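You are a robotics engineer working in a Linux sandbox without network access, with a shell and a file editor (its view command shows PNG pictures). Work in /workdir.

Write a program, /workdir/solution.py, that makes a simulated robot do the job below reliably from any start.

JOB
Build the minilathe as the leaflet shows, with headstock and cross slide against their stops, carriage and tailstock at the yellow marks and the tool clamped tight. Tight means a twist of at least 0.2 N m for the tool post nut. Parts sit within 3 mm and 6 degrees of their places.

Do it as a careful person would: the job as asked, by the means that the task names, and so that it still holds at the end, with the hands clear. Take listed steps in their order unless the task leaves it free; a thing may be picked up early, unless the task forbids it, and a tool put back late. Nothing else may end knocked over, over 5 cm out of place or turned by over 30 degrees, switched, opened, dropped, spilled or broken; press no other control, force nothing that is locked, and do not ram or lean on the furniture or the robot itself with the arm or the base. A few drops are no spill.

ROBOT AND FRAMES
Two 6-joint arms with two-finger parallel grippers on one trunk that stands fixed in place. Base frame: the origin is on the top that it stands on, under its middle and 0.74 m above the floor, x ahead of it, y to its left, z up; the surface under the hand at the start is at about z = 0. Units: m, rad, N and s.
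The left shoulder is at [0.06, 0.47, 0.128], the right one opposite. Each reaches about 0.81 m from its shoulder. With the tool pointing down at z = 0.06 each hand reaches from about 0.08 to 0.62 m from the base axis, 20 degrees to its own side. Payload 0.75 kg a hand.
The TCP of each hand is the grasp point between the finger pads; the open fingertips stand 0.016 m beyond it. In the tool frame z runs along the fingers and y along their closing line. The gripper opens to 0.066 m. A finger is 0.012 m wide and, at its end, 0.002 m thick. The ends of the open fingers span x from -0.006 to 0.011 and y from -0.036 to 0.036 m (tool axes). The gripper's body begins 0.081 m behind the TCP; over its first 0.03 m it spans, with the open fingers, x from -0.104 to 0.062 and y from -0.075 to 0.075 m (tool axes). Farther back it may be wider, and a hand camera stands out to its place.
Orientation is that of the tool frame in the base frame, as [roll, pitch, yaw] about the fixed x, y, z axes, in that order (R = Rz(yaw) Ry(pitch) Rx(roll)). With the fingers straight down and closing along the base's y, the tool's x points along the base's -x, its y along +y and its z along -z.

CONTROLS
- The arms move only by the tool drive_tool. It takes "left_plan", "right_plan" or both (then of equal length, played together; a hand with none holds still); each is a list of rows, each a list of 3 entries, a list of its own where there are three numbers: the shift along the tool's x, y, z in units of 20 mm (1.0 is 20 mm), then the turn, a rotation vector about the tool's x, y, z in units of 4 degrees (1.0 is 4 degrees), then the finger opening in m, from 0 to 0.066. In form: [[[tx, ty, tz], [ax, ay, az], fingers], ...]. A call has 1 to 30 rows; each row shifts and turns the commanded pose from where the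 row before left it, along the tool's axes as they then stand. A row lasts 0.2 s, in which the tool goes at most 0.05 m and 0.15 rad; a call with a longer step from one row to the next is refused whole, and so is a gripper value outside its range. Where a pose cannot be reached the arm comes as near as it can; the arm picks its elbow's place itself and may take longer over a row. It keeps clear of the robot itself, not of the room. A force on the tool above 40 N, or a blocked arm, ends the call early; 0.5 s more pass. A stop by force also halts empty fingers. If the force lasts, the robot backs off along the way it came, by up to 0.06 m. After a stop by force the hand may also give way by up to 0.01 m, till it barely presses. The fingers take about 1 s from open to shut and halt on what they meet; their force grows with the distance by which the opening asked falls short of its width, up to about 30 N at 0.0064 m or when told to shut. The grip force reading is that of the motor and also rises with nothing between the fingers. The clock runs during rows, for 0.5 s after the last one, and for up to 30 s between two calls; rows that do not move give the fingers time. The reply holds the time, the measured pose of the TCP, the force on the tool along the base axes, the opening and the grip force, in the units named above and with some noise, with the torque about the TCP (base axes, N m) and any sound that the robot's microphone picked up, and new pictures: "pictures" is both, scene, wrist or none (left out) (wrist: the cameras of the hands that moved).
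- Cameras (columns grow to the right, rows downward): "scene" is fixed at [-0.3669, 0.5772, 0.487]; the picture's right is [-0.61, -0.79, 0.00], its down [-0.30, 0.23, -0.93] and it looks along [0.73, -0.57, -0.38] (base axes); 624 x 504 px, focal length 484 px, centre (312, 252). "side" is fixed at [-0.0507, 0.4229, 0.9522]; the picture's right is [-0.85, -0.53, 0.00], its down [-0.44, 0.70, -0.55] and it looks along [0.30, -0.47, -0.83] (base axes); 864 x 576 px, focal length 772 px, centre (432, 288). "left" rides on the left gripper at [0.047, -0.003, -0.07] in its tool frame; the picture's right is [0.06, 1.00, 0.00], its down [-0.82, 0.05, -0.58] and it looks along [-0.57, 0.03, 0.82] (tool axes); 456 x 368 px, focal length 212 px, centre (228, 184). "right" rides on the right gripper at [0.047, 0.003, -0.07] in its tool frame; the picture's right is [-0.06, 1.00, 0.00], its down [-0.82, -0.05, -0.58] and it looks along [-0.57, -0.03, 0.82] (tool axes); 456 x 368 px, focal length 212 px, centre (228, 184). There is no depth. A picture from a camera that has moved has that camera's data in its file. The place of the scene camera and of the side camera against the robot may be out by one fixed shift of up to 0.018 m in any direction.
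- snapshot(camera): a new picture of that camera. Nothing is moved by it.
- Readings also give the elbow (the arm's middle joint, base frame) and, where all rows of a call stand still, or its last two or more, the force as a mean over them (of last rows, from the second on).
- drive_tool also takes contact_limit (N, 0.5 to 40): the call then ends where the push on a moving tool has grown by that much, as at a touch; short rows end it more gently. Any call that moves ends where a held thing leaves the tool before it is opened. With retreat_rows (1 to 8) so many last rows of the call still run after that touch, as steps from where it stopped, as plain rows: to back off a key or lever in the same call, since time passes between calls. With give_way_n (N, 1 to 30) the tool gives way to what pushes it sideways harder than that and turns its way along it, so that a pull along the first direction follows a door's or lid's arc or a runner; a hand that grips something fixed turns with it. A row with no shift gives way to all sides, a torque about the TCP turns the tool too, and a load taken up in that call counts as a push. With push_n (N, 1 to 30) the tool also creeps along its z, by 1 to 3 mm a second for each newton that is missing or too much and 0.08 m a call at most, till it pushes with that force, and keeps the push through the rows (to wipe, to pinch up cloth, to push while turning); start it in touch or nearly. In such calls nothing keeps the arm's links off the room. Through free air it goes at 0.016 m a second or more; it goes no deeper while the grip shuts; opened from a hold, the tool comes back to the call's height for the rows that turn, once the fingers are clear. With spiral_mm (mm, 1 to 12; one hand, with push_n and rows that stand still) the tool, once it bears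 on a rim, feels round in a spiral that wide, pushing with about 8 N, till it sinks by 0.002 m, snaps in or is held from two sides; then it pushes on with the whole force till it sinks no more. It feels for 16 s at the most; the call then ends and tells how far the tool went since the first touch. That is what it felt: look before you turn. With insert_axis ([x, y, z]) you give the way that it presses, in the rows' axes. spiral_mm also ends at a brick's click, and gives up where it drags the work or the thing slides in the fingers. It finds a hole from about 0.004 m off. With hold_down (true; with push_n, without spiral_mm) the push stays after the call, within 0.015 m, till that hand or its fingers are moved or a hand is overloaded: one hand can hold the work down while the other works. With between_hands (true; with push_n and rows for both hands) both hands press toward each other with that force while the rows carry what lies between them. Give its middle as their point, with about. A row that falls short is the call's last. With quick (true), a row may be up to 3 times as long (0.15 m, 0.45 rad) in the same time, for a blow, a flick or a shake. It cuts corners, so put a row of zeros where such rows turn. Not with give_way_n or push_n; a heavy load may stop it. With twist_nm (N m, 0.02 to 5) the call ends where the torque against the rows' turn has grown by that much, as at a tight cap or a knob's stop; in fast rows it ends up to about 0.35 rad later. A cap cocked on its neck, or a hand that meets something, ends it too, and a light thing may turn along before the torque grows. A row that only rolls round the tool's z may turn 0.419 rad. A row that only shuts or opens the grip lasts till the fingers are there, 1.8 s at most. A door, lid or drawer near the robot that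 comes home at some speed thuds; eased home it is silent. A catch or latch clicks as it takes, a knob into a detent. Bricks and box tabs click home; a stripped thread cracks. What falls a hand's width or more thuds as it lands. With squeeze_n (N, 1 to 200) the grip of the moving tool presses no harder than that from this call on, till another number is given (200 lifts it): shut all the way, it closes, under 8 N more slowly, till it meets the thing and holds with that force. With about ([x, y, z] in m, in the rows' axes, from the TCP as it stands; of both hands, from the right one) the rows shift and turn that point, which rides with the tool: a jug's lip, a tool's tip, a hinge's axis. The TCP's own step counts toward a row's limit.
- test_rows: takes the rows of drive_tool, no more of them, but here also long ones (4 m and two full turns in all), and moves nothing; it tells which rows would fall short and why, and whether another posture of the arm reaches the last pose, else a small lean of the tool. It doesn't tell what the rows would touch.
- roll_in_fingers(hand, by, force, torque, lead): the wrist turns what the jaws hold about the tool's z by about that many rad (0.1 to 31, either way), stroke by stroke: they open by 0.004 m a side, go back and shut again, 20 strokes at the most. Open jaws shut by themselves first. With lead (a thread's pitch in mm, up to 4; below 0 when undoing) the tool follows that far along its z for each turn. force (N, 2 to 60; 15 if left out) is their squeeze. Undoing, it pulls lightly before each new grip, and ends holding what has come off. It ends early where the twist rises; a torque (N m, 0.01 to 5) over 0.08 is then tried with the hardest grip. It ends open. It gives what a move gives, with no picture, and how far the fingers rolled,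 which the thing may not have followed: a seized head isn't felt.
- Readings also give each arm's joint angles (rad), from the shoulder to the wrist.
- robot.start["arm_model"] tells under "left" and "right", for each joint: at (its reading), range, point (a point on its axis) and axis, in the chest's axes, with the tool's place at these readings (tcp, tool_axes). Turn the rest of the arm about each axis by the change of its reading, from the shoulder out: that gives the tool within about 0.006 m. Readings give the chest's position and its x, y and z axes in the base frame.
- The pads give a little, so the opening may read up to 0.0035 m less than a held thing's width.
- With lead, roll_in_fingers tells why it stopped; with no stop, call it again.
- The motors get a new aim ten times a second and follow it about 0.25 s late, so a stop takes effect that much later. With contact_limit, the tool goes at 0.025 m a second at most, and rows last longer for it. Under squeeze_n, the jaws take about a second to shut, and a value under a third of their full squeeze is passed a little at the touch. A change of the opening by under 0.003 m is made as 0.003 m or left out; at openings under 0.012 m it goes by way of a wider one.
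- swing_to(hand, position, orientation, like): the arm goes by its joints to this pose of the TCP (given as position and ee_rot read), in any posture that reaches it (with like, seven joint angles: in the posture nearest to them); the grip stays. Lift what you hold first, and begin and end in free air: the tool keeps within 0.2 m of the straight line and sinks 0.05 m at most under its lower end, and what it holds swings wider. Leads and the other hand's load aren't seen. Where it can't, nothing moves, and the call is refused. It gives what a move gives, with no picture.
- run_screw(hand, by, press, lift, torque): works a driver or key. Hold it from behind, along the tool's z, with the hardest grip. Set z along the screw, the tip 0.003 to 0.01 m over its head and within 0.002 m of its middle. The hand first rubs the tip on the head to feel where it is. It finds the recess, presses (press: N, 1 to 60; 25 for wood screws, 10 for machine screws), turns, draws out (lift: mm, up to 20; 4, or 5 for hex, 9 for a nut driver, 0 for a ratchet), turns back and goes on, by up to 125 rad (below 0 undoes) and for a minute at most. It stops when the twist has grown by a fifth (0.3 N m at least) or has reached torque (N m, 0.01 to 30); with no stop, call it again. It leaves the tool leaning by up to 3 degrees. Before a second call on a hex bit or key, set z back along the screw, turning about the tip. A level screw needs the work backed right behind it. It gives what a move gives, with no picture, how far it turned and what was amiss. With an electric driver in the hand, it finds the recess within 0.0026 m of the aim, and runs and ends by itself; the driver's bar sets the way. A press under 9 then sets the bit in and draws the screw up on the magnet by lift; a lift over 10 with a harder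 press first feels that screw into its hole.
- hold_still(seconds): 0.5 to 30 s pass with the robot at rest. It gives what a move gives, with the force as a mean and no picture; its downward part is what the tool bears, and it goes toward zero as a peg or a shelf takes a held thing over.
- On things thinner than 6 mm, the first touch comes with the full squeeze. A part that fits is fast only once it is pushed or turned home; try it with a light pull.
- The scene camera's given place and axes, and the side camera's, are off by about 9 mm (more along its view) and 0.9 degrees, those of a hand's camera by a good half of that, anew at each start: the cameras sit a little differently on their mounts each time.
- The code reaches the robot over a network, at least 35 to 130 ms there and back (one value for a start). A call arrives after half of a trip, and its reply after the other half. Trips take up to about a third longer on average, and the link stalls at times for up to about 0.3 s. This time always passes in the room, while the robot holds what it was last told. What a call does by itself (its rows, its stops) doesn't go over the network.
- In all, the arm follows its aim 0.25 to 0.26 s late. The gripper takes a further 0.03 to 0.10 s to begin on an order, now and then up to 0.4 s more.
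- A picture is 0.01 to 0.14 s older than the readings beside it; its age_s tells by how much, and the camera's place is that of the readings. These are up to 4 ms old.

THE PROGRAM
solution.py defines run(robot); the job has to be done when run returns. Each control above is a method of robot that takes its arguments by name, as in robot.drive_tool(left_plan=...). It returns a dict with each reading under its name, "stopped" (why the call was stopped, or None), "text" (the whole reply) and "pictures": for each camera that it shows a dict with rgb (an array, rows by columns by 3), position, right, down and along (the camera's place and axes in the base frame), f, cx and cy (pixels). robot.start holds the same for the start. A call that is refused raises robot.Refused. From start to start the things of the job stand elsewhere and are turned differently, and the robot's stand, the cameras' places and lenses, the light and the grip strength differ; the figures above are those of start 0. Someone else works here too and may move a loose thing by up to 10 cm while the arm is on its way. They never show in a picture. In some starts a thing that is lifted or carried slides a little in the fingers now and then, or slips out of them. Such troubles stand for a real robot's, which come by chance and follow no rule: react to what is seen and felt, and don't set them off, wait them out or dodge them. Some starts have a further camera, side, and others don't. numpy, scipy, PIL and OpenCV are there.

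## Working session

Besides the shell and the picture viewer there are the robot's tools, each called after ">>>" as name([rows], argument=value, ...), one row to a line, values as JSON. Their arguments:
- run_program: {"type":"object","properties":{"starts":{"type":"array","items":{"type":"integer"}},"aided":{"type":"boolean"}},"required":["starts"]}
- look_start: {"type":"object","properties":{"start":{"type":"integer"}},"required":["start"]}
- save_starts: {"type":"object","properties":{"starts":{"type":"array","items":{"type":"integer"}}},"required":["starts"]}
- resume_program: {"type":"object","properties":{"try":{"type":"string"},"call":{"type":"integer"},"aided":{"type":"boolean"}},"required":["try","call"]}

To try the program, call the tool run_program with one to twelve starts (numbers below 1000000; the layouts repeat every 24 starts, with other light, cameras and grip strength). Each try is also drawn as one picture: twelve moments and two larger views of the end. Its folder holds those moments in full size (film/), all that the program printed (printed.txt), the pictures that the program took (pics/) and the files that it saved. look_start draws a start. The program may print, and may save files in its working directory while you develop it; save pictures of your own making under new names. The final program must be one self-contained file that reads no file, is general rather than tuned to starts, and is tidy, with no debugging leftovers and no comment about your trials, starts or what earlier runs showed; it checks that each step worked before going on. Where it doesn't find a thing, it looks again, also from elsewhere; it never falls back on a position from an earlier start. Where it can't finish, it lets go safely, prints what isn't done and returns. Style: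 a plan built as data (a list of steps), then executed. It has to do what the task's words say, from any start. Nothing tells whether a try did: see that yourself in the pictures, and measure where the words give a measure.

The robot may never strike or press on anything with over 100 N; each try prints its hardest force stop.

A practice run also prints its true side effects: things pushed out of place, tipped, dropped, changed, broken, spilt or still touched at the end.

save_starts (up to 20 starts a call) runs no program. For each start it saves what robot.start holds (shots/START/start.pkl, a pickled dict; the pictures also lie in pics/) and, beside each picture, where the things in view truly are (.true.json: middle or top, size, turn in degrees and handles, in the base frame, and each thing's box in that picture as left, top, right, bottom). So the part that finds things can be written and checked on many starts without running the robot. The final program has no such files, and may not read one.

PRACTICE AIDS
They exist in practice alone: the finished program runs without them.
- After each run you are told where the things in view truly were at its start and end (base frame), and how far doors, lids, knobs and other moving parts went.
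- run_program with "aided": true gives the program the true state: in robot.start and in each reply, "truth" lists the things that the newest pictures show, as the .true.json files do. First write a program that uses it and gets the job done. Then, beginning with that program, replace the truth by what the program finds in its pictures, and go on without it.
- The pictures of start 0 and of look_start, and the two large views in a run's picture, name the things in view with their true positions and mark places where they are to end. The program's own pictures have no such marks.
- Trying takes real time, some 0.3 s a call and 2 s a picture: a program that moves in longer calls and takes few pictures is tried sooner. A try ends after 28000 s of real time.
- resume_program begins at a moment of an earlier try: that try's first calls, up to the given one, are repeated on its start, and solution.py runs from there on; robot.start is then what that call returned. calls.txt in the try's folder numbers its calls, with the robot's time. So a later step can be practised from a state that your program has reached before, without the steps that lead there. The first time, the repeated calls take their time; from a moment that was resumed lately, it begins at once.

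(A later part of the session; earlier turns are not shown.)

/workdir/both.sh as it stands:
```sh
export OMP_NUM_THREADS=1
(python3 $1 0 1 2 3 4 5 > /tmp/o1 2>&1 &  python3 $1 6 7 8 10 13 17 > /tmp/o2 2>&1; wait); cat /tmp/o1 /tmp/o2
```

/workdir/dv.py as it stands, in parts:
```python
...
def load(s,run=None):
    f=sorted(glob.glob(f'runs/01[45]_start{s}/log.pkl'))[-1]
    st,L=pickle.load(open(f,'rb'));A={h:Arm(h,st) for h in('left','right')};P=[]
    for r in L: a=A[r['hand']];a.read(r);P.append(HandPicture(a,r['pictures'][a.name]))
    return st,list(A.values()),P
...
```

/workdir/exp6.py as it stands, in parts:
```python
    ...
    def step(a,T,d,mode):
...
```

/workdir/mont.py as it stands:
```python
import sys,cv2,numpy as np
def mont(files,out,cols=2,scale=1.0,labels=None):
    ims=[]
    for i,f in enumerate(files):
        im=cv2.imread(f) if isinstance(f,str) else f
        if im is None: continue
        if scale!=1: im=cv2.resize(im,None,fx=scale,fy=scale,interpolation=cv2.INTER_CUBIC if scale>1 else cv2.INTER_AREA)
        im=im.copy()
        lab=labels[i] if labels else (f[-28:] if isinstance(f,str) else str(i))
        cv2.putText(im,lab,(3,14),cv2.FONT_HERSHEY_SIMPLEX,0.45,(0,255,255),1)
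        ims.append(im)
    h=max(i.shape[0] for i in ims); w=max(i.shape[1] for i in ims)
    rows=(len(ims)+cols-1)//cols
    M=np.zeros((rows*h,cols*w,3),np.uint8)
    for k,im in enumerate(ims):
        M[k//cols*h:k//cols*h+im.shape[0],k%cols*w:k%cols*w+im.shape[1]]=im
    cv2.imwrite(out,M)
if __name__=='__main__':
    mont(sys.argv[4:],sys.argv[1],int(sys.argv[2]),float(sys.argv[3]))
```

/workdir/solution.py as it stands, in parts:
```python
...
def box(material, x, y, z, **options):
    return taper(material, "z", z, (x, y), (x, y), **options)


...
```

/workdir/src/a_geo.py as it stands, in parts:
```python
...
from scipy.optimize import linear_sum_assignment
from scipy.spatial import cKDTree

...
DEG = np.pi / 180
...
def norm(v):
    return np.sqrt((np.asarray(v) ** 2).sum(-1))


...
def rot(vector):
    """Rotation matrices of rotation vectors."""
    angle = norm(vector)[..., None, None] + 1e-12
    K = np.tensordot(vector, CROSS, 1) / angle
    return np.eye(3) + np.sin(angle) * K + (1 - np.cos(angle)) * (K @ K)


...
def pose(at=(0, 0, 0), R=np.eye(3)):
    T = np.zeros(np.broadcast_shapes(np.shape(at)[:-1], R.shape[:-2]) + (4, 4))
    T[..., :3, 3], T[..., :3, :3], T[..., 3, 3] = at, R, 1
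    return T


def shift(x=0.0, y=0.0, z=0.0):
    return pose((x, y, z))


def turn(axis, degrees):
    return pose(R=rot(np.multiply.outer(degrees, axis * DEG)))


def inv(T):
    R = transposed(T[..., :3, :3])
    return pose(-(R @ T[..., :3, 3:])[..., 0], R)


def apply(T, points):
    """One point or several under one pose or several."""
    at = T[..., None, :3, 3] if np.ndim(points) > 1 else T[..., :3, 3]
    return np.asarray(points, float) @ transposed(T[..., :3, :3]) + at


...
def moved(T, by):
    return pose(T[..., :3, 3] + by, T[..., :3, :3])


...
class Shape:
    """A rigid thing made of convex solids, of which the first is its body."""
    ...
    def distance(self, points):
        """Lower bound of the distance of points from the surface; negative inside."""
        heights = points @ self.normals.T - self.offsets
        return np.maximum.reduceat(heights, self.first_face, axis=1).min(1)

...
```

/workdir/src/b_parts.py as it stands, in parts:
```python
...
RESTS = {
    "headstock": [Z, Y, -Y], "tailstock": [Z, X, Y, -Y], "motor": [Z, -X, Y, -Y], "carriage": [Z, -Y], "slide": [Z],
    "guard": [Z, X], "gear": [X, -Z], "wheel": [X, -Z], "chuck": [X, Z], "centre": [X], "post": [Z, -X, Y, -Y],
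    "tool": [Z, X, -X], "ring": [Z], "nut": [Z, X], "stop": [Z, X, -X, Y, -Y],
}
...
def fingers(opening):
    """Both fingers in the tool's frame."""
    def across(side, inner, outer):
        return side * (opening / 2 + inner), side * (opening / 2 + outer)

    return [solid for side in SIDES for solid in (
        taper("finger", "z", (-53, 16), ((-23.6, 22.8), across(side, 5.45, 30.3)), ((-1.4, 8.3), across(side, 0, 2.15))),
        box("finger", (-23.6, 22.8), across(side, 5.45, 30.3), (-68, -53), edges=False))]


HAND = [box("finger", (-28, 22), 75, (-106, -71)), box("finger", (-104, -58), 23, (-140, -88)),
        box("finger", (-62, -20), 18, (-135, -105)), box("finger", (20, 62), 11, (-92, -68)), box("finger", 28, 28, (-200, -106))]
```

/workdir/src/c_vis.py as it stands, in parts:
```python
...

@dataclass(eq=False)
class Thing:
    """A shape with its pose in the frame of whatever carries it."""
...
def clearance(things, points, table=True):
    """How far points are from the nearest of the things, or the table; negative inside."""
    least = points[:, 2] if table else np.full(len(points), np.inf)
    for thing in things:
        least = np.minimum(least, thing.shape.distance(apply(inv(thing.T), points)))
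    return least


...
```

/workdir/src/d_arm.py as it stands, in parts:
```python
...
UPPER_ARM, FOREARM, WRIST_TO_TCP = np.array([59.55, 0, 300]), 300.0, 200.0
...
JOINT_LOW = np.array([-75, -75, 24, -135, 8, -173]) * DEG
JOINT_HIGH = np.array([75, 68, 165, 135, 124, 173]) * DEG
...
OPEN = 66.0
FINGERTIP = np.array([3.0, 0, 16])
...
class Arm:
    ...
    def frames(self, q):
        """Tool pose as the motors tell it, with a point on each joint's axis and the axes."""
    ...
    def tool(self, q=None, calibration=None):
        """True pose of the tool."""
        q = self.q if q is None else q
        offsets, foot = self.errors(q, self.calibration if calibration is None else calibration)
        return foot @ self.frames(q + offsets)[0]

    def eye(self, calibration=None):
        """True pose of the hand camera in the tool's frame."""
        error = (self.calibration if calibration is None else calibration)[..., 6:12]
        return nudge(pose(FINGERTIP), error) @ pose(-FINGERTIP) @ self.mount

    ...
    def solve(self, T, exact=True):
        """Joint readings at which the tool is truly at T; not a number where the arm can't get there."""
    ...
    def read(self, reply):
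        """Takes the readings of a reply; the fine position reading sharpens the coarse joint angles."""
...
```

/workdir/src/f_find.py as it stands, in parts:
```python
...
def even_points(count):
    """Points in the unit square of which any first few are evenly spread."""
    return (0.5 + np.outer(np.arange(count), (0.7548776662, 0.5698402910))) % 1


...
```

```bash
cd /workdir && cat > src/h_plan.py <<'E'
from src.g_world import *  # dev


# ---------------------------------------------------------------- keeping clear

def skin(solids, spacing):
    """Points spread over the surfaces of solids."""
    points = []
    for solid in solids:
        first, second = np.split(solid.corners, 2)
        for ring in np.linspace(first, second, int(norm(second - first).max() / spacing) + 2):
            for a, b in zip(ring, np.roll(ring, 1, 0)):
                points += list(np.linspace(a, b, int(norm(b - a) / spacing) + 1, endpoint=False))
        points += [(corner + end.mean(0)) / 2 for end in (first, second) for corner in end]
    points = np.array(points)
    return points[np.unique(np.rint(points / (0.2 * spacing)), axis=0, return_index=True)[1]]


FINGER_SKIN, HAND_SKIN = skin(fingers(0.02)[::2], 10), skin(HAND + fingers(OPEN)[1::2], 26)
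HAND_CORNERS = np.concatenate([solid.corners for solid in HAND])
AMPLE = 30.0


@cache
def part_skin(shape):
    return skin(shape.solids, 12)


def hand_skin(opening):
    """Points on the hand in the tool's frame, and the margin that each one keeps."""
    tips = FINGER_SKIN + np.outer(np.sign(FINGER_SKIN[:, 1]), Y) * opening / 2
    return np.r_[tips, HAND_SKIN], np.r_[(FINGERTIP[2] - tips[:, 2]) / 30, np.full(len(HAND_SKIN), 7)]


def room(things, points, margins=0.0, table=True):
    """For each set of points: the least gap between balls round them and the things, up to AMPLE."""
    flat, margins = points.reshape(-1, 3), np.broadcast_to(margins, points.shape[:-1]).ravel()
    bottom = flat[:, 2] - margins
    least = np.minimum(bottom, AMPLE) if table else np.full(len(flat), AMPLE)
    low, high = flat.min(0) - margins.max() - AMPLE, flat.max(0) + margins.max() + AMPLE
    for thing in things:
        T = thing.T
        corners = apply(T, thing.shape.corners)
        first, last = corners.min(0), corners.max(0)
        if np.all((last > low) & (first < high)):
            near = np.flatnonzero(bottom < last[2] + AMPLE)
            near = near[np.maximum(first - flat[near], flat[near] - last).max(1) - margins[near] < least[near]]
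            least[near] = np.minimum(least[near], thing.shape.distance(apply(inv(T), flat[near])) - margins[near])
    return least.reshape(points.shape[:-1]).min(-1)


def arm_room(arm, q, opening, things, held=None):
    """The least gap between the things and an arm, with what it holds, in each of several postures."""
    _, joints, axes = arm.frames(q)
    shoulder, elbow, wrist = np.moveaxis(joints[:, 1:4], 1, 0)
    bend = shoulder + (rot(-UPPER_ARM[0] / UPPER_ARM[2] * axes[:, 1]) @ (elbow - shoulder)[..., None])[..., 0]
    links = np.moveaxis(np.r_[np.linspace(shoulder, bend, 7)[4:], np.linspace(elbow, wrist, 8)], 0, 1)
    points, margins = hand_skin(opening)
    if held:
        points = np.r_[points, apply(arm.eye() @ held.local, part_skin(held.shape))]
        margins = np.pad(margins, (0, len(points) - len(margins)))
    return room(things, np.concatenate([links, apply(arm.tool(q), points)], 1), np.r_[np.linspace(52, 40, 11), margins])


def duration(arm, first, second):
    """Roughly how many rows an arm takes from one posture to another."""
    change = np.abs(second - first)
    return np.maximum(norm(change * (450, 450, 350, 150, 200, 0)) / 42, norm(change) / 0.14)


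def route(arm, goal, things, held=None):
    """Closely spaced postures that lead an arm clear of the things to a goal, and the room at each; or None."""
    start, tight = arm.q, np.inf
    between = np.array([start, (start + goal) / 2, goal])
    raised = arm.solve(moved(arm.tool(between)[:, None], np.outer((25, 60, 120, 200), Z))).reshape(-1, 6)
    leant = (between[:, None] + np.array([(0, -15, 0, 0, 0, 0), (0, -20, -15, 0, 25, 0)]) * DEG).reshape(-1, 6)
    for scattered in (0, 40):
        tried = np.linspace(start, goal, scattered) + RANDOM.normal(size=(scattered, 6)) * 20 * DEG - np.array([0, 15, 0, 0, 0, 0]) * DEG
        nodes = np.r_[raised[np.isfinite(raised[:, 0])], leant, tried, [arm.parked]]
        nodes = np.r_[[start, goal], np.clip(nodes, JOINT_LOW, JOINT_HIGH)]
        gaps = arm_room(arm, nodes, arm.fingers, things, held)
        tight = min(4, gaps[:2].min() - 1)
        nodes = nodes[(gaps > 10) | (np.arange(len(nodes)) < 2)]
        costs, legs = duration(arm, nodes[:, None], nodes) + 1, {}
        for _ in range(150):
            lengths, before = shortest_path(costs, indices=0, return_predecessors=True)
            if not np.isfinite(lengths[1]):
                break
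            pairs = [(before[1], 1)]
            while pairs[0][0]:
                pairs.insert(0, (before[pairs[0][0]], pairs[0][0]))
            fresh = [pair for pair in pairs if pair not in legs]
            if not fresh:
                return tuple(np.concatenate(part) for part in zip(*map(legs.get, pairs)))
            for i, j in fresh:
                postures = np.linspace(nodes[i], nodes[j], int(2 * costs[i, j]) + 1)[1:]
                gaps = arm_room(arm, postures, arm.fingers, things, held)
                legs[i, j] = postures, gaps
                costs[i, j] += (((AMPLE - gaps) / 12) ** 2).sum() if gaps.min() > tight else np.inf
    return None


# ---------------------------------------------------------------- choosing grips

STAND_OFF, LIFT, PICK_GAP, RELEASE_GAP, REGRIP_COST = 40, 30, 5, 3, 6


@dataclass
class Grip:
    """The tool's pose in a part's frame."""
    T: np.ndarray
    width: float
    cost: float = 0


@dataclass
class Place:
    """The poses through which a held part comes to rest, or backwards, through which it's taken away."""
    path: np.ndarray
    gap: float
    cost: float = 0
    kind: str = "rest"


@cache
def grips(name):
    """All the ways to grip a part without touching it elsewhere."""
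    shape, found = SHAPES[name], []
    for rank, (axis, width, middle, depths) in enumerate(PINCHES[name]):
        for side, depth in product(SIDES, depths):
            other = np.roll(axis, 1)
            poses = (pose(middle, np.c_[np.cross(side * axis, other), side * axis, other]) @ turn(Y, np.arange(0, 360, 15))
                     @ shift(0 if name == "nut" else -2.5, 0, depth - FINGERTIP[2]))
            points, margins = hand_skin(width + 2 * RELEASE_GAP)
            clear = room([Thing(name, shape, shift())], apply(poses, points), margins, table=False) > 0.5
            found += [Grip(T, width, rank + 0.7 * (depth < depths[0])) for T in poses[clear]]
    return found


def symmetries(name):
    """The turns that leave a part as it is."""
    shape = SHAPES[name]
    turns = turn(Z, np.arange(0, 360, 15 if shape.round else 180 if name == "stop" else 360))
    return np.r_[turns, turns @ pose(2 * shape.centre) @ turn(X, 180)] if name == "ring" else turns


def from_above(T, height=LIFT):
    return moved(T, np.outer((height, height / 3, 0), Z))


def rests(part, things, ups):
    """Places where a part can be set down on the free table with one of some axes up."""
    places, spots = [], np.c_[even_points(260) * (440, 760) + (90, -440), np.full(260, 6)]
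    free = clearance(things, spots, table=False)
    for rank, up in enumerate(ups):
        T = next(T for T in BOX_TURNS if (T[:3, :3] @ up)[2] > 0.9) @ pose(-part.shape.centre)
        corners = apply(T, part.shape.corners)
        spare = free - norm(corners[:, :2]).max()
        chosen = np.flatnonzero(spare > 10)[:60]
        for n, yaw in product(chosen, np.arange(0, 360, 30)):
            rest = shift(*spots[n, :2], -corners[:, 2].min()) @ turn(Z, yaw + 7 * n) @ T
            places.append(Place(from_above(rest), PICK_GAP, 0.7 * rank + 8 / spare[n]))
    return places


def strain(q):
    """A cost for joints near the ends of their ranges."""
    return 2 * np.exp(-np.minimum(q - JOINT_LOW, JOINT_HIGH - q) / (7 * DEG)).sum(-1)


def rough_costs(arms, places, choices):
    """For each place, and each arm with each grip: a lower bound of the cost of holding the part there."""
    tools = np.array([place.path[-1] for place in places])[:, None] @ np.array([grip.T for grip in choices])
    above = (tools[..., 2, :3] @ HAND_CORNERS.T).min(-1) + tools[..., 2, 3] > 7
    costs = np.full((len(arms),) + above.shape, np.inf)
    for arm, cost in zip(arms, costs):
        near = above & (norm(apply(tools, -WRIST_TO_TCP * Z) - arm.shoulder) < norm(UPPER_ARM) + FOREARM)
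        cost[near] = np.nan_to_num(strain(arm.solve(tools[near], exact=False)), nan=np.inf) + 2.5 * (1 + tools[near][:, 2, 2])
    return np.hstack(costs + [grip.cost for grip in choices]) + [[place.cost] for place in places]


def further_cost(arm, place, grip, things):
    """What a place costs beyond the rough cost, for tight room and strain all along its path and the empty hand's."""
    tools = place.path @ grip.T
    tools = np.r_[tools, tools[-1] @ pose(np.outer((0, 0.2, 0.5, 1), -STAND_OFF * Z))]
    q = arm.solve(tools)
    if not np.abs(np.diff(q, axis=0)).max() < 25 * DEG or (place.kind == "screw" and tools[-1, 2, 2] > -0.995):
        return np.inf
    count = len(place.path)
    least = min(arm_room(arm, q[:count], grip.width, things).min(), arm_room(arm, q[count:], grip.width + 2 * place.gap, things).min())
    return strain(q).max() - strain(q[count - 1]) + 4 / least if least > 0.4 else np.inf


def cheapest(picks, seats, stops):
    """Rows and columns of the cheapest way from a pick to a seat in cost tables, with up to two stops to change grip."""
    values = [seats.min(0)]
    for _ in range(2 if len(stops) else 0):
        onward = (stops + values[-1]).min(1)[:, None]
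        values.append(np.minimum(values[0], REGRIP_COST + (stops + onward).min(0)))
    totals = picks.min(0) + values[-1]
    column = totals.argmin()
    chain = [(picks[:, column].argmin(), column)]
    while values.pop()[column] < seats[:, column].min():
        onward = stops + values[-1]
        row = (stops[:, column] + onward.min(1)).argmin()
        chain += [(len(picks) + len(seats) + row, column), (len(picks) + len(seats) + row, onward[row].argmin())]
        column = chain[-1][1]
    return chain + [(len(picks) + seats[:, column].argmin(), column)], totals.min()


@dataclass
class Move:
    """One arm takes a part at one place and brings it to another."""
    arm: Arm
    grip: Grip
    source: Place
    target: Place
    cost: float


def plan_move(arms, part, sources, targets, things, holding=None):
    """The first move of the cheapest way to bring a part to one of the targets, or None. Holding is an arm and its grip."""
    choices = grips(part.name) + ([holding[1]] if holding else [])
    places, ends = sources + targets, [len(sources), len(sources) + len(targets)]
    costs, checked, best = rough_costs(arms, places, choices), set(), None
    if holding:
        costs[:ends[0]] = np.inf
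        costs[0, (arms.index(holding[0]) + 1) * len(choices) - 1] = 0
        checked = {(0, column) for column in range(costs.shape[1])}
    for ups in ([], RESTS[part.name][:1], RESTS[part.name][1:]):
        if ups and sources[0].kind != "slot":
            more = rests(part, things, ups)
            places, costs = places + more, np.r_[costs, rough_costs(arms, more, choices)]
        rows = np.flatnonzero(np.isfinite(costs).any(1) | (np.arange(len(costs)) < ends[1]))
        table = costs[rows].astype(np.float32)
        for _ in range(1500):
            chain, total = cheapest(*np.split(table, ends))
            fresh = [(row, column) for row, column in chain if (rows[row], column) not in checked]
            if not fresh or total == np.inf:
                break
            for row, column in fresh:
                arm, grip = arms[column // len(choices)], choices[column % len(choices)]
                table[row, column] += further_cost(arm, places[rows[row]], grip, things)
                checked.add((rows[row], column))
        costs[rows] = table
        STATS.append(_)  # dev
        if total < np.inf and not fresh:
            (first, column), (second, _) = chain[:2]
            best = Move(arms[column // len(choices)], choices[column % len(choices)], places[rows[first]], places[rows[second]], total)
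            if total < REGRIP_COST * (3 if ups else 2):
                break
    return best


STATS = []  # dev
E
cat > src/i_steps.py <<'E'
from src.h_plan import *  # dev


# ---------------------------------------------------------------- the leaflet's steps

@dataclass
class Step:
    """A part goes to its seat on another along a way, which is given in the other's frame, from a depth before the seat.

    Its kind is "stop" or "mark" where it slides in a slot to one of these, "shaft" where it's pushed home sideways,
    "drop" where it's lowered, and "screw" for the nut.
    """
    part: str
    onto: str
    seat: np.ndarray
    way: np.ndarray
    depth: float
    kind: str


PLAN = [
    Step("headstock", "bed", shift(-99.3, 0, 44), -X, 260, "stop"),
    Step("gear", "headstock", shift(-25, 0, SPINDLE_HEIGHT) @ turn(Y, -90), X, 15.1, "shaft"),
    Step("chuck", "headstock", shift(25, 0, SPINDLE_HEIGHT) @ turn(Y, 90), -X, 14.8, "shaft"),
    Step("motor", "headstock", shift(0, 0, 55.9), -Z, 9.5, "drop"),
    Step("guard", "bed", shift(-136.8, 0, 10.1), -Z, 10, "drop"),
    Step("carriage", "bed", shift(6, 0, 44.1), -X, 151.8, "mark"),
    Step("slide", "carriage", shift(0, -13.8, 15.9), Y, 75.6, "stop"),
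    Step("post", "slide", shift(0, -12, 9.9), -Z, 29.6, "drop"),
    Step("tool", "post", shift(-9.9, -2, 3.9), -Z, 4.8, "drop"),
    Step("ring", "post", shift(0, 0, 11.9), -Z, 17.7, "drop"),
    Step("nut", "ring", shift(0, 0, 7.8), -Z, 9.9, "screw"),
    Step("tailstock", "bed", shift(96, 0, 44.1), -X, 61.7, "mark"),
    Step("centre", "tailstock", shift(7, 0, SPINDLE_HEIGHT) @ turn(Y, -90), X, 28.8, "shaft"),
    Step("stop", "bed", shift(144.3, 0, 10.1), -Z, 10, "drop"),
    Step("wheel", "slide", shift(0, -49.9, 4.7) @ turn(X, 90), Y, 14.8, "shaft"),
    Step("wheel", "tailstock", shift(22, 0, SPINDLE_HEIGHT) @ turn(Y, 90), -X, 14.4, "shaft"),
]
LINE_UP = 5


def seat_places(step, onto, start=None):
    """The ways onto a seat: all the way in, or in a slot also part way, from outside or from a distance in the slot."""
    first = step.depth + LINE_UP if start is None else start
    ends = [0]
    if step.kind in ("stop", "mark"):
        ends += [end for end in np.arange(step.depth - 50, 10, -35) if end < first - 20]
    places = []
    for end in ends:
        distances = np.linspace(first, end, int(abs(first - end) / 25) + 2)
        path = onto.T @ moved(step.seat, -np.outer(distances, step.way))
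        if start is None:
            path = np.r_[from_above(path[0])[:-1], path]
        cost = (REGRIP_COST + end / 50) * (end > 0)
        places += [Place(path @ twin, RELEASE_GAP, cost, step.kind) for twin in symmetries(step.part)]
    return places
E
sed -i 's/^from scipy.spatial import cKDTree/from scipy.sparse.csgraph import shortest_path\nfrom scipy.spatial import cKDTree/' src/a_geo.py
cat > t31.py <<'E'
# offline planning of the whole job on a surveyed layout
from dv import *
from src.i_steps import *
import sys
def scene(s):
    A,P,W=pickle.load(open(f'/tmp/w{s}.pkl','rb'))
    things=[Thing(t.name,SHAPES.get(t.name,t.shape),t.T) for t in W.things]+[Thing(k,SHAPES[k],T) for k,T in pickle.load(open(f'/tmp/found{s}.pkl','rb'))]
    return A,things
def tilt(T): return np.degrees(np.arccos(-T[2,2]))
if __name__=='__main__':
  for s in map(int,sys.argv[1:]):
    A,things=scene(s);msg=f'{s}:';t0=time.time();STATS.clear()
    for st in PLAN:
        onto=[t for t in things if t.name==st.onto][0];part=min((t for t in things if t.name==st.part and not t.carrier),key=lambda t:t.middle[1]);oth=[t for t in things if t is not part];msg+=f' {st.part[:4]}[';start=None
        for k in range(5):
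            src=[Place(from_above(part.T@S),PICK_GAP) for S in symmetries(part.name)] if start is None else [Place(part.T[None],PICK_GAP,0,'slot')]
            tg=seat_places(st,onto,start)
            if k==0:
                near=[(room([t],apply(tg[0].path,part_skin(part.shape)),table=False).min(),t.name) for t in oth if t.name in PINCHES and not t.carrier];b=[n for d,n in near if d<4]
                if b: msg+=f'BLOCK{b}'
            m=plan_move(A,part,src,tg,oth)
            if m is None: msg+='FAIL';break
            msg+=f'{m.arm.name[0].upper()}{tilt(m.source.path[-1]@m.grip.T):.0f}>{tilt(m.target.path[-1]@m.grip.T):.0f}'+(f'c{m.cost:.0f}' if m.cost>9 else '')+' '
            part.local=m.target.path[-1]
            if m.target.kind!='rest':
                start=norm(part.T[:3,3]-(onto.T@st.seat)[:3,3])
                if start<1: break
        part.carrier=onto;part.local=st.seat;msg=msg.rstrip()+']'
    print(msg,f'{time.time()-t0:.0f}s',sum(STATS),max(STATS),flush=True)
E
OMP_NUM_THREADS=1 timeout 550 python3 t31.py 0 1
```

```text
0: head[R0>0] gear[L15>21] chuc[R45>45] moto[L15>15] guar[L0>0] carr[R45>45] slid[L18>30c14 R30>30] post[R1>0] tool[R16>15] ring[R0>0c10 R15>15 R15>15 R15>15 R15>15] nut[R2>0] tail[R0>0] cent[R19>21] stop[R31>30] whee[R3>0] whee[L16>15c11 R30>30] 45s 3610 948
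1: head[R15>15] gear[L20>21] chuc[L1>15] moto[L1>0] guar[L15>15] carr[R46>45] slid[L28>30c11 R15>15] post[R27>30c17 R0>0] tool[R15>15] ring[R1>0 R15>15 R15>15 R15>15 R15>15] nut[R26>30c13 R0>0] tail[R1>0] cent[R15>21] stop[R30>30c12 R15>15] whee[R2>0] whee[L15>15c12 R30>30] 69s 6015 1152
```

```bash
cd /workdir && python3 - <<'E'
p='src/b_parts.py';s=open(p).read()
s=s.replace('box("finger", (-28, 22), 75, (-106, -71))','box("finger", (-28, 22), 75, (-111, -79))').replace("(-68, -53), edges=False","(-79, -53), edges=False")
open(p,'w').write(s)
p='src/h_plan.py';s=open(p).read()
s=s.replace("np.full(len(HAND_SKIN), 7)","np.full(len(HAND_SKIN), 5)")
i=s.index("def rough_costs(");j=s.index("def further_cost")
s=s[:i]+'''def rough_costs(arms, places, choices):
    """For each place, and each arm with each grip: a lower bound of the cost of holding the part there."""
    tools = np.array([place.path[-1] for place in places])[:, None] @ np.array([grip.T for grip in choices])
    corners = np.array([np.r_[HAND_CORNERS, fingers(grip.width + 2 * RELEASE_GAP)[0].corners * (1, 1, 1),
                              fingers(grip.width + 2 * RELEASE_GAP)[2].corners] for grip in choices])
    above = np.einsum("pgi,gci->pgc", tools[..., 2, :3], corners, optimize=True).min(-1) + tools[..., 2, 3] > 0.5
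    costs = np.full((len(arms),) + above.shape, np.inf)
    for arm, cost in zip(arms, costs):
        stretch = norm(apply(tools, -WRIST_TO_TCP * Z) - arm.shoulder) / (norm(UPPER_ARM) + FOREARM)
        near = above & (stretch < 1)
        cost[near] = (np.nan_to_num(strain(arm.solve(tools[near], exact=False)), nan=np.inf)
                      + 3.5 * (1 + tools[near][:, 2, 2]) + 2 * stretch[near] ** 6)
    return np.hstack(costs + [grip.cost for grip in choices]) + [[place.cost] for place in places]


'''+s[j:]
s=s.replace('''np.r_[HAND_CORNERS, fingers(grip.width + 2 * RELEASE_GAP)[0].corners * (1, 1, 1),
                              fingers(grip.width + 2 * RELEASE_GAP)[2].corners] for grip in choices])''','''np.r_[HAND_CORNERS, opened(FINGER_CORNERS, grip.width + 2 * RELEASE_GAP)] for grip in choices])''')
s=s.replace('''HAND_CORNERS = np.concatenate([solid.corners for solid in HAND])''','''FINGER_CORNERS, HAND_CORNERS = Shape(*fingers(0.02)[::2]).corners, Shape(*HAND).corners''')
s=s.replace('''def hand_skin(opening):''','''def opened(points, opening):
    """Points on the shut fingers, at an opening."""
    return points + np.outer(np.sign(points[:, 1]), Y) * opening / 2


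def hand_skin(opening):''').replace("FINGER_SKIN + np.outer(np.sign(FINGER_SKIN[:, 1]), Y) * opening / 2","opened(FINGER_SKIN, opening)")
i=s.index("    costs, checked, best = ");j=s.index("STATS = []")
s=s[:i]+'''    costs, checked, best = rough_costs(arms, places, choices), set(), None
    holds = list(product(arms, choices))
    if holding:
        costs[:ends[0]] = np.inf
        costs[0, holds.index(holding)] = 0
        checked.add((0, holds.index(holding)))
    for ups in ([], RESTS[part.name][:1], RESTS[part.name][1:]):
        if ups and sources[0].kind != "slot":
            more = rests(part, things, ups)
            rough = rough_costs(arms, more, choices)
            useful = np.flatnonzero(np.isfinite(rough).any(1))
            places, costs = places + [more[row] for row in useful], np.r_[costs, rough[useful]]
        for patience in np.arange(0.3, 25, 0.03):
            chain, bound = cheapest(*np.split(costs, ends))
            if bound == np.inf or (best and best.cost < bound + patience):
                break
            for row, column in chain:
                if (row, column) not in checked and bound < np.inf:
                    extra = further_cost(*holds[column], places[row], things)
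                    costs[row, column], bound = costs[row, column] + extra, bound + extra
                    checked.add((row, column))
            if bound < (best.cost if best else np.inf):
                best = Move(*holds[chain[0][1]], places[chain[0][0]], places[chain[1][0]], bound)
        STATS.append(round(patience / .03))  # dev
        if best and best.cost < REGRIP_COST * (4 if ups else 2):
            break
    return best


'''+s[j:]
s=s.replace("def further_cost(arm, place, grip, things)","def further_cost(arm, grip, place, things)").replace("@dataclass\nclass Grip","@dataclass(eq=False)\nclass Grip")
s=s.replace("+ [[place.cost] for place in places]","+ [[place.cost] for place in places]")
open(p,'w').write(s)
s=open('t31.py').read()
s=s.replace("start=norm(part.T[:3,3]-(onto.T@st.seat)[:3,3])","start=norm(part.middle-apply(onto.T@st.seat,part.shape.centre))")
open('t31.py','w').write(s)
E
OMP_NUM_THREADS=1 timeout 550 python3 -m cProfile -s tottime t31.py 1 | head -24 | cut -c1-400
```

```text
1: head[R15>15] gear[L20>21] chuc[L1>15] moto[L1>0] guar[L15>15] carr[R16>15] slid[L28>30c12 R15>15] post[R27>30c18 R0>0] tool[R1>0] ring[R1>0] nut[R26>30c14 R0>0] tail[R14>15] cent[R23>21c10] stop[R30>30c13 R15>15] whee[R2>0] whee[L15>15c14 R15>15] 17s 1910 470
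         9926599 function calls (9826556 primitive calls) in 17.636 seconds

   Ordered by: internal time

   ncalls  tottime  percall  cumtime  percall filename:lineno(function)
   485067    3.331    0.000    3.331    0.000 {method 'reduce' of 'numpy.ufunc' objects}
     4060    2.635    0.001    9.862    0.002 h_plan.py:40(room)
    48199    1.025    0.000    1.025    0.000 {method 'reduceat' of 'numpy.ufunc' objects}
   154037    0.954    0.000    1.396    0.000 a_geo.py:77(apply)
    16550    0.700    0.000    2.458    0.000 d_arm.py:45(frames)
    37495    0.595    0.000    1.624    0.000 a_geo.py:37(rot)
    48199    0.554    0.000    2.026    0.000 a_geo.py:207(distance)
    37495    0.417    0.000    0.703    0.000 numeric.py:1002(tensordot)
   106244    0.350    0.000    0.810    0.000 a_geo.py:58(pose)
       26    0.322    0.012    0.322    0.012 {built-in method numpy._core._multiarray_umath.c_einsum}
    23521    0.257    0.000    0.353    0.000 _index_tricks_impl.py:344(__getitem__)
     8830    0.254    0.000    1.890    0.000 d_arm.py:61(weight_torque)
     1676    0.233    0.000    0.386    0.000 h_plan.py:202(cheapest)
    32147    0.225    0.000    0.311    0.000 _stride_tricks_impl.py:340(_broadcast_to)
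    27865    0.211    0.000    0.243    0.000 shape_base.py:380(stack)
     2485    0.207    0.000    2.048    0.001 d_arm.py:96(solve)
   122794    0.188    0.000    0.208    0.000 _stride_tricks_impl.py:413(_broadcast_shape)
    14406    0.186    0.000    0.306    0.000 function_base.py:26(linspace)
```

```bash
cd /workdir
ls runs/011_start0/pics | head -8; ls runs/011_start0/; head -5 runs/011_start0/calls.txt; cat build.py; bash both.sh t31.py
```

```text
084_scene.json
084_scene.png
112_scene.json
112_scene.png
117_scene.json
117_scene.png
121_scene.json
121_scene.png
calls.txt
film
film.png
log.pkl
pics
printed.txt
solution.py
1 3.0 s drive_tool
2 4.0 s drive_tool
3 5.8 s drive_tool
4 8.1 s drive_tool
5 9.5 s drive_tool
import sys,re
# python3 build.py extra.py ... : concatenates src + extras into solution.py
import glob
files=sorted(glob.glob('src/[a-z]_*.py'))+sys.argv[1:]
out=''
for f in files:
    out+=''.join(l for l in open(f) if not l.rstrip().endswith('# dev'))
open('solution.py','w').write(out)
0: head[R15>15] gear[L15>15] chuc[L14>30] moto[L15>15] guar[L15>15] carr[R15>15] slid[L32>30c15 R15>15] post[R1>0] tool[R3>0] ring[R0>0c13] nut[R2>0] tail[R0>0] cent[R23>21c11] stop[R16>15] whee[R3>0] whee[L16>15c13 R15>15] 14s 1910 667
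1: head[R15>15] gear[L20>21] chuc[L1>15] moto[L1>0] guar[L15>15] carr[R16>15] slid[L28>30c12 R15>15] post[R27>30c18 R0>0] tool[R1>0] ring[R1>0] nut[R26>30c14 R0>0] tail[R14>15] cent[R23>21c10] stop[R30>30c13 R15>15] whee[R2>0] whee[L15>15c14 R15>15] 15s 1910 470
2: head[R15>15] gear[L14>15] chuc[L2>15] moto[L30>30] guar[L15>15] carr[R28>15] slid[R15>15] post[R0>0] tool[R15>15] ring[R1>0] nut[R1>0] tail[R45>45c12 R0>0] cent[R22>21c10] stop[R15>15] whee[R2>0] whee[R29>0c13] 7s 1050 226
3: head[R1>0] gear[L14>15] chuc[R30>30] moto[L20>30] guar[L15>15] carr[R15>15] slid[R15>15] post[R15>15c10] tool[R15>15] ring[R1>0] nut[R2>0] tail[R15>75] cent[R20>21c10] stop[R22>30c21 R30>60] whee[R16>0] whee[R26>0c11] 11s 1062 217
4: head[R1>0c12 R45>45] gear[L15>15c13 R15>21] chuc[L4>60] moto[R22>0] guar[R45>45c9] carr[FAIL] slid[L32>45c15 R15>15] post[R11>15c17 R0>0] tool[R15>15] ring[R2>0] nut[R3>0] tail[FAIL] cent[R28>52] stop[FAIL] whee[R3>30] whee[FAIL] 40s 3037 833
5: head[R15>15] gear[L15>15c23 R15>47c13] chuc[L1>60] moto[R45>45] guar[L30>30c12 R30>30] carr[R15>15] slid[R27>30c14 R0>0] post[R14>15c10] tool[R3>0] ring[FAIL] nut[R28>30c16 R0>0] tail[R0>0] cent[R20>21c9] stop[R45>45] whee[R1>0] whee[L16>15c12 R15>15] 13s 1694 256
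6: head[R1>0] gear[L16>15c14 R15>21] chuc[R45>47] moto[R45>45] guar[L45>45c13 R0>0] carr[R15>15] slid[R0>0] post[R2>0] tool[R15>15] ring[R1>0c9] nut[R3>0] tail[R15>15] cent[R15>21c10] stop[R16>15] whee[R15>0] whee[L31>15] 7s 903 221
7: head[R15>15] gear[L16>15c13 R30>30] chuc[L30>33] moto[L1>15c13 R15>15] guar[L30>30c13 R15>15] carr[R14>15] slid[L45>45] post[FAIL] tool[R2>0] ring[FAIL] nut[R2>0] tail[R31>60c15 R15>15] cent[R21>21c10] stop[R15>15c16 L15>15] whee[R2>0] whee[L16>15] 13s 1051 183
8: head[R1>0] gear[L20>15] chuc[R30>33] moto[L29>30] guar[L15>15] carr[R14>15] slid[R60>60c29 R15>15] post[R1>0] tool[R1>0] ring[R1>0c13] nut[R5>0] tail[R13>15] cent[R32>52] stop[R2>0] whee[R4>30] whee[R14>30c12] 9s 1088 201
10: head[R39>15c11 R30>30] gear[L16>15c12 R15>21] chuc[L30>33] moto[L15>15c12 R0>0] guar[L30>30c11 R0>0] carr[R29>30] slid[R15>15] post[R8>30c10] tool[R3>0] ring[R0>0] nut[R2>0] tail[R15>15] cent[R13>21c9] stop[R1>0c21 L45>45c10] whee[R4>30] whee[L15>15] 14s 1275 210
13: head[R29>30] gear[FAIL] chuc[L30>64] moto[L16>15c12 R30>30] guar[L15>15c12 R30>30] carr[R15>15] slid[R31>30] post[R15>15] tool[R15>15] ring[R1>0] nut[R3>0] tail[R15>15] cent[R26>21c10] stop[R4>30c13 R15>15] whee[R3>0] whee[R33>15c10] 10s 1184 234
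17: head[FAIL] gear[L16>21] chuc[R33>33] moto[L20>15c15 L15>15] guar[L15>15] carr[R33>0] slid[R46>45] post[R1>0] tool[R2>0] ring[R0>0] nut[R3>0] tail[FAIL] cent[R14>21c9] stop[R45>45] whee[R23>21] whee[R29>0c12] 8s 1093 198
```

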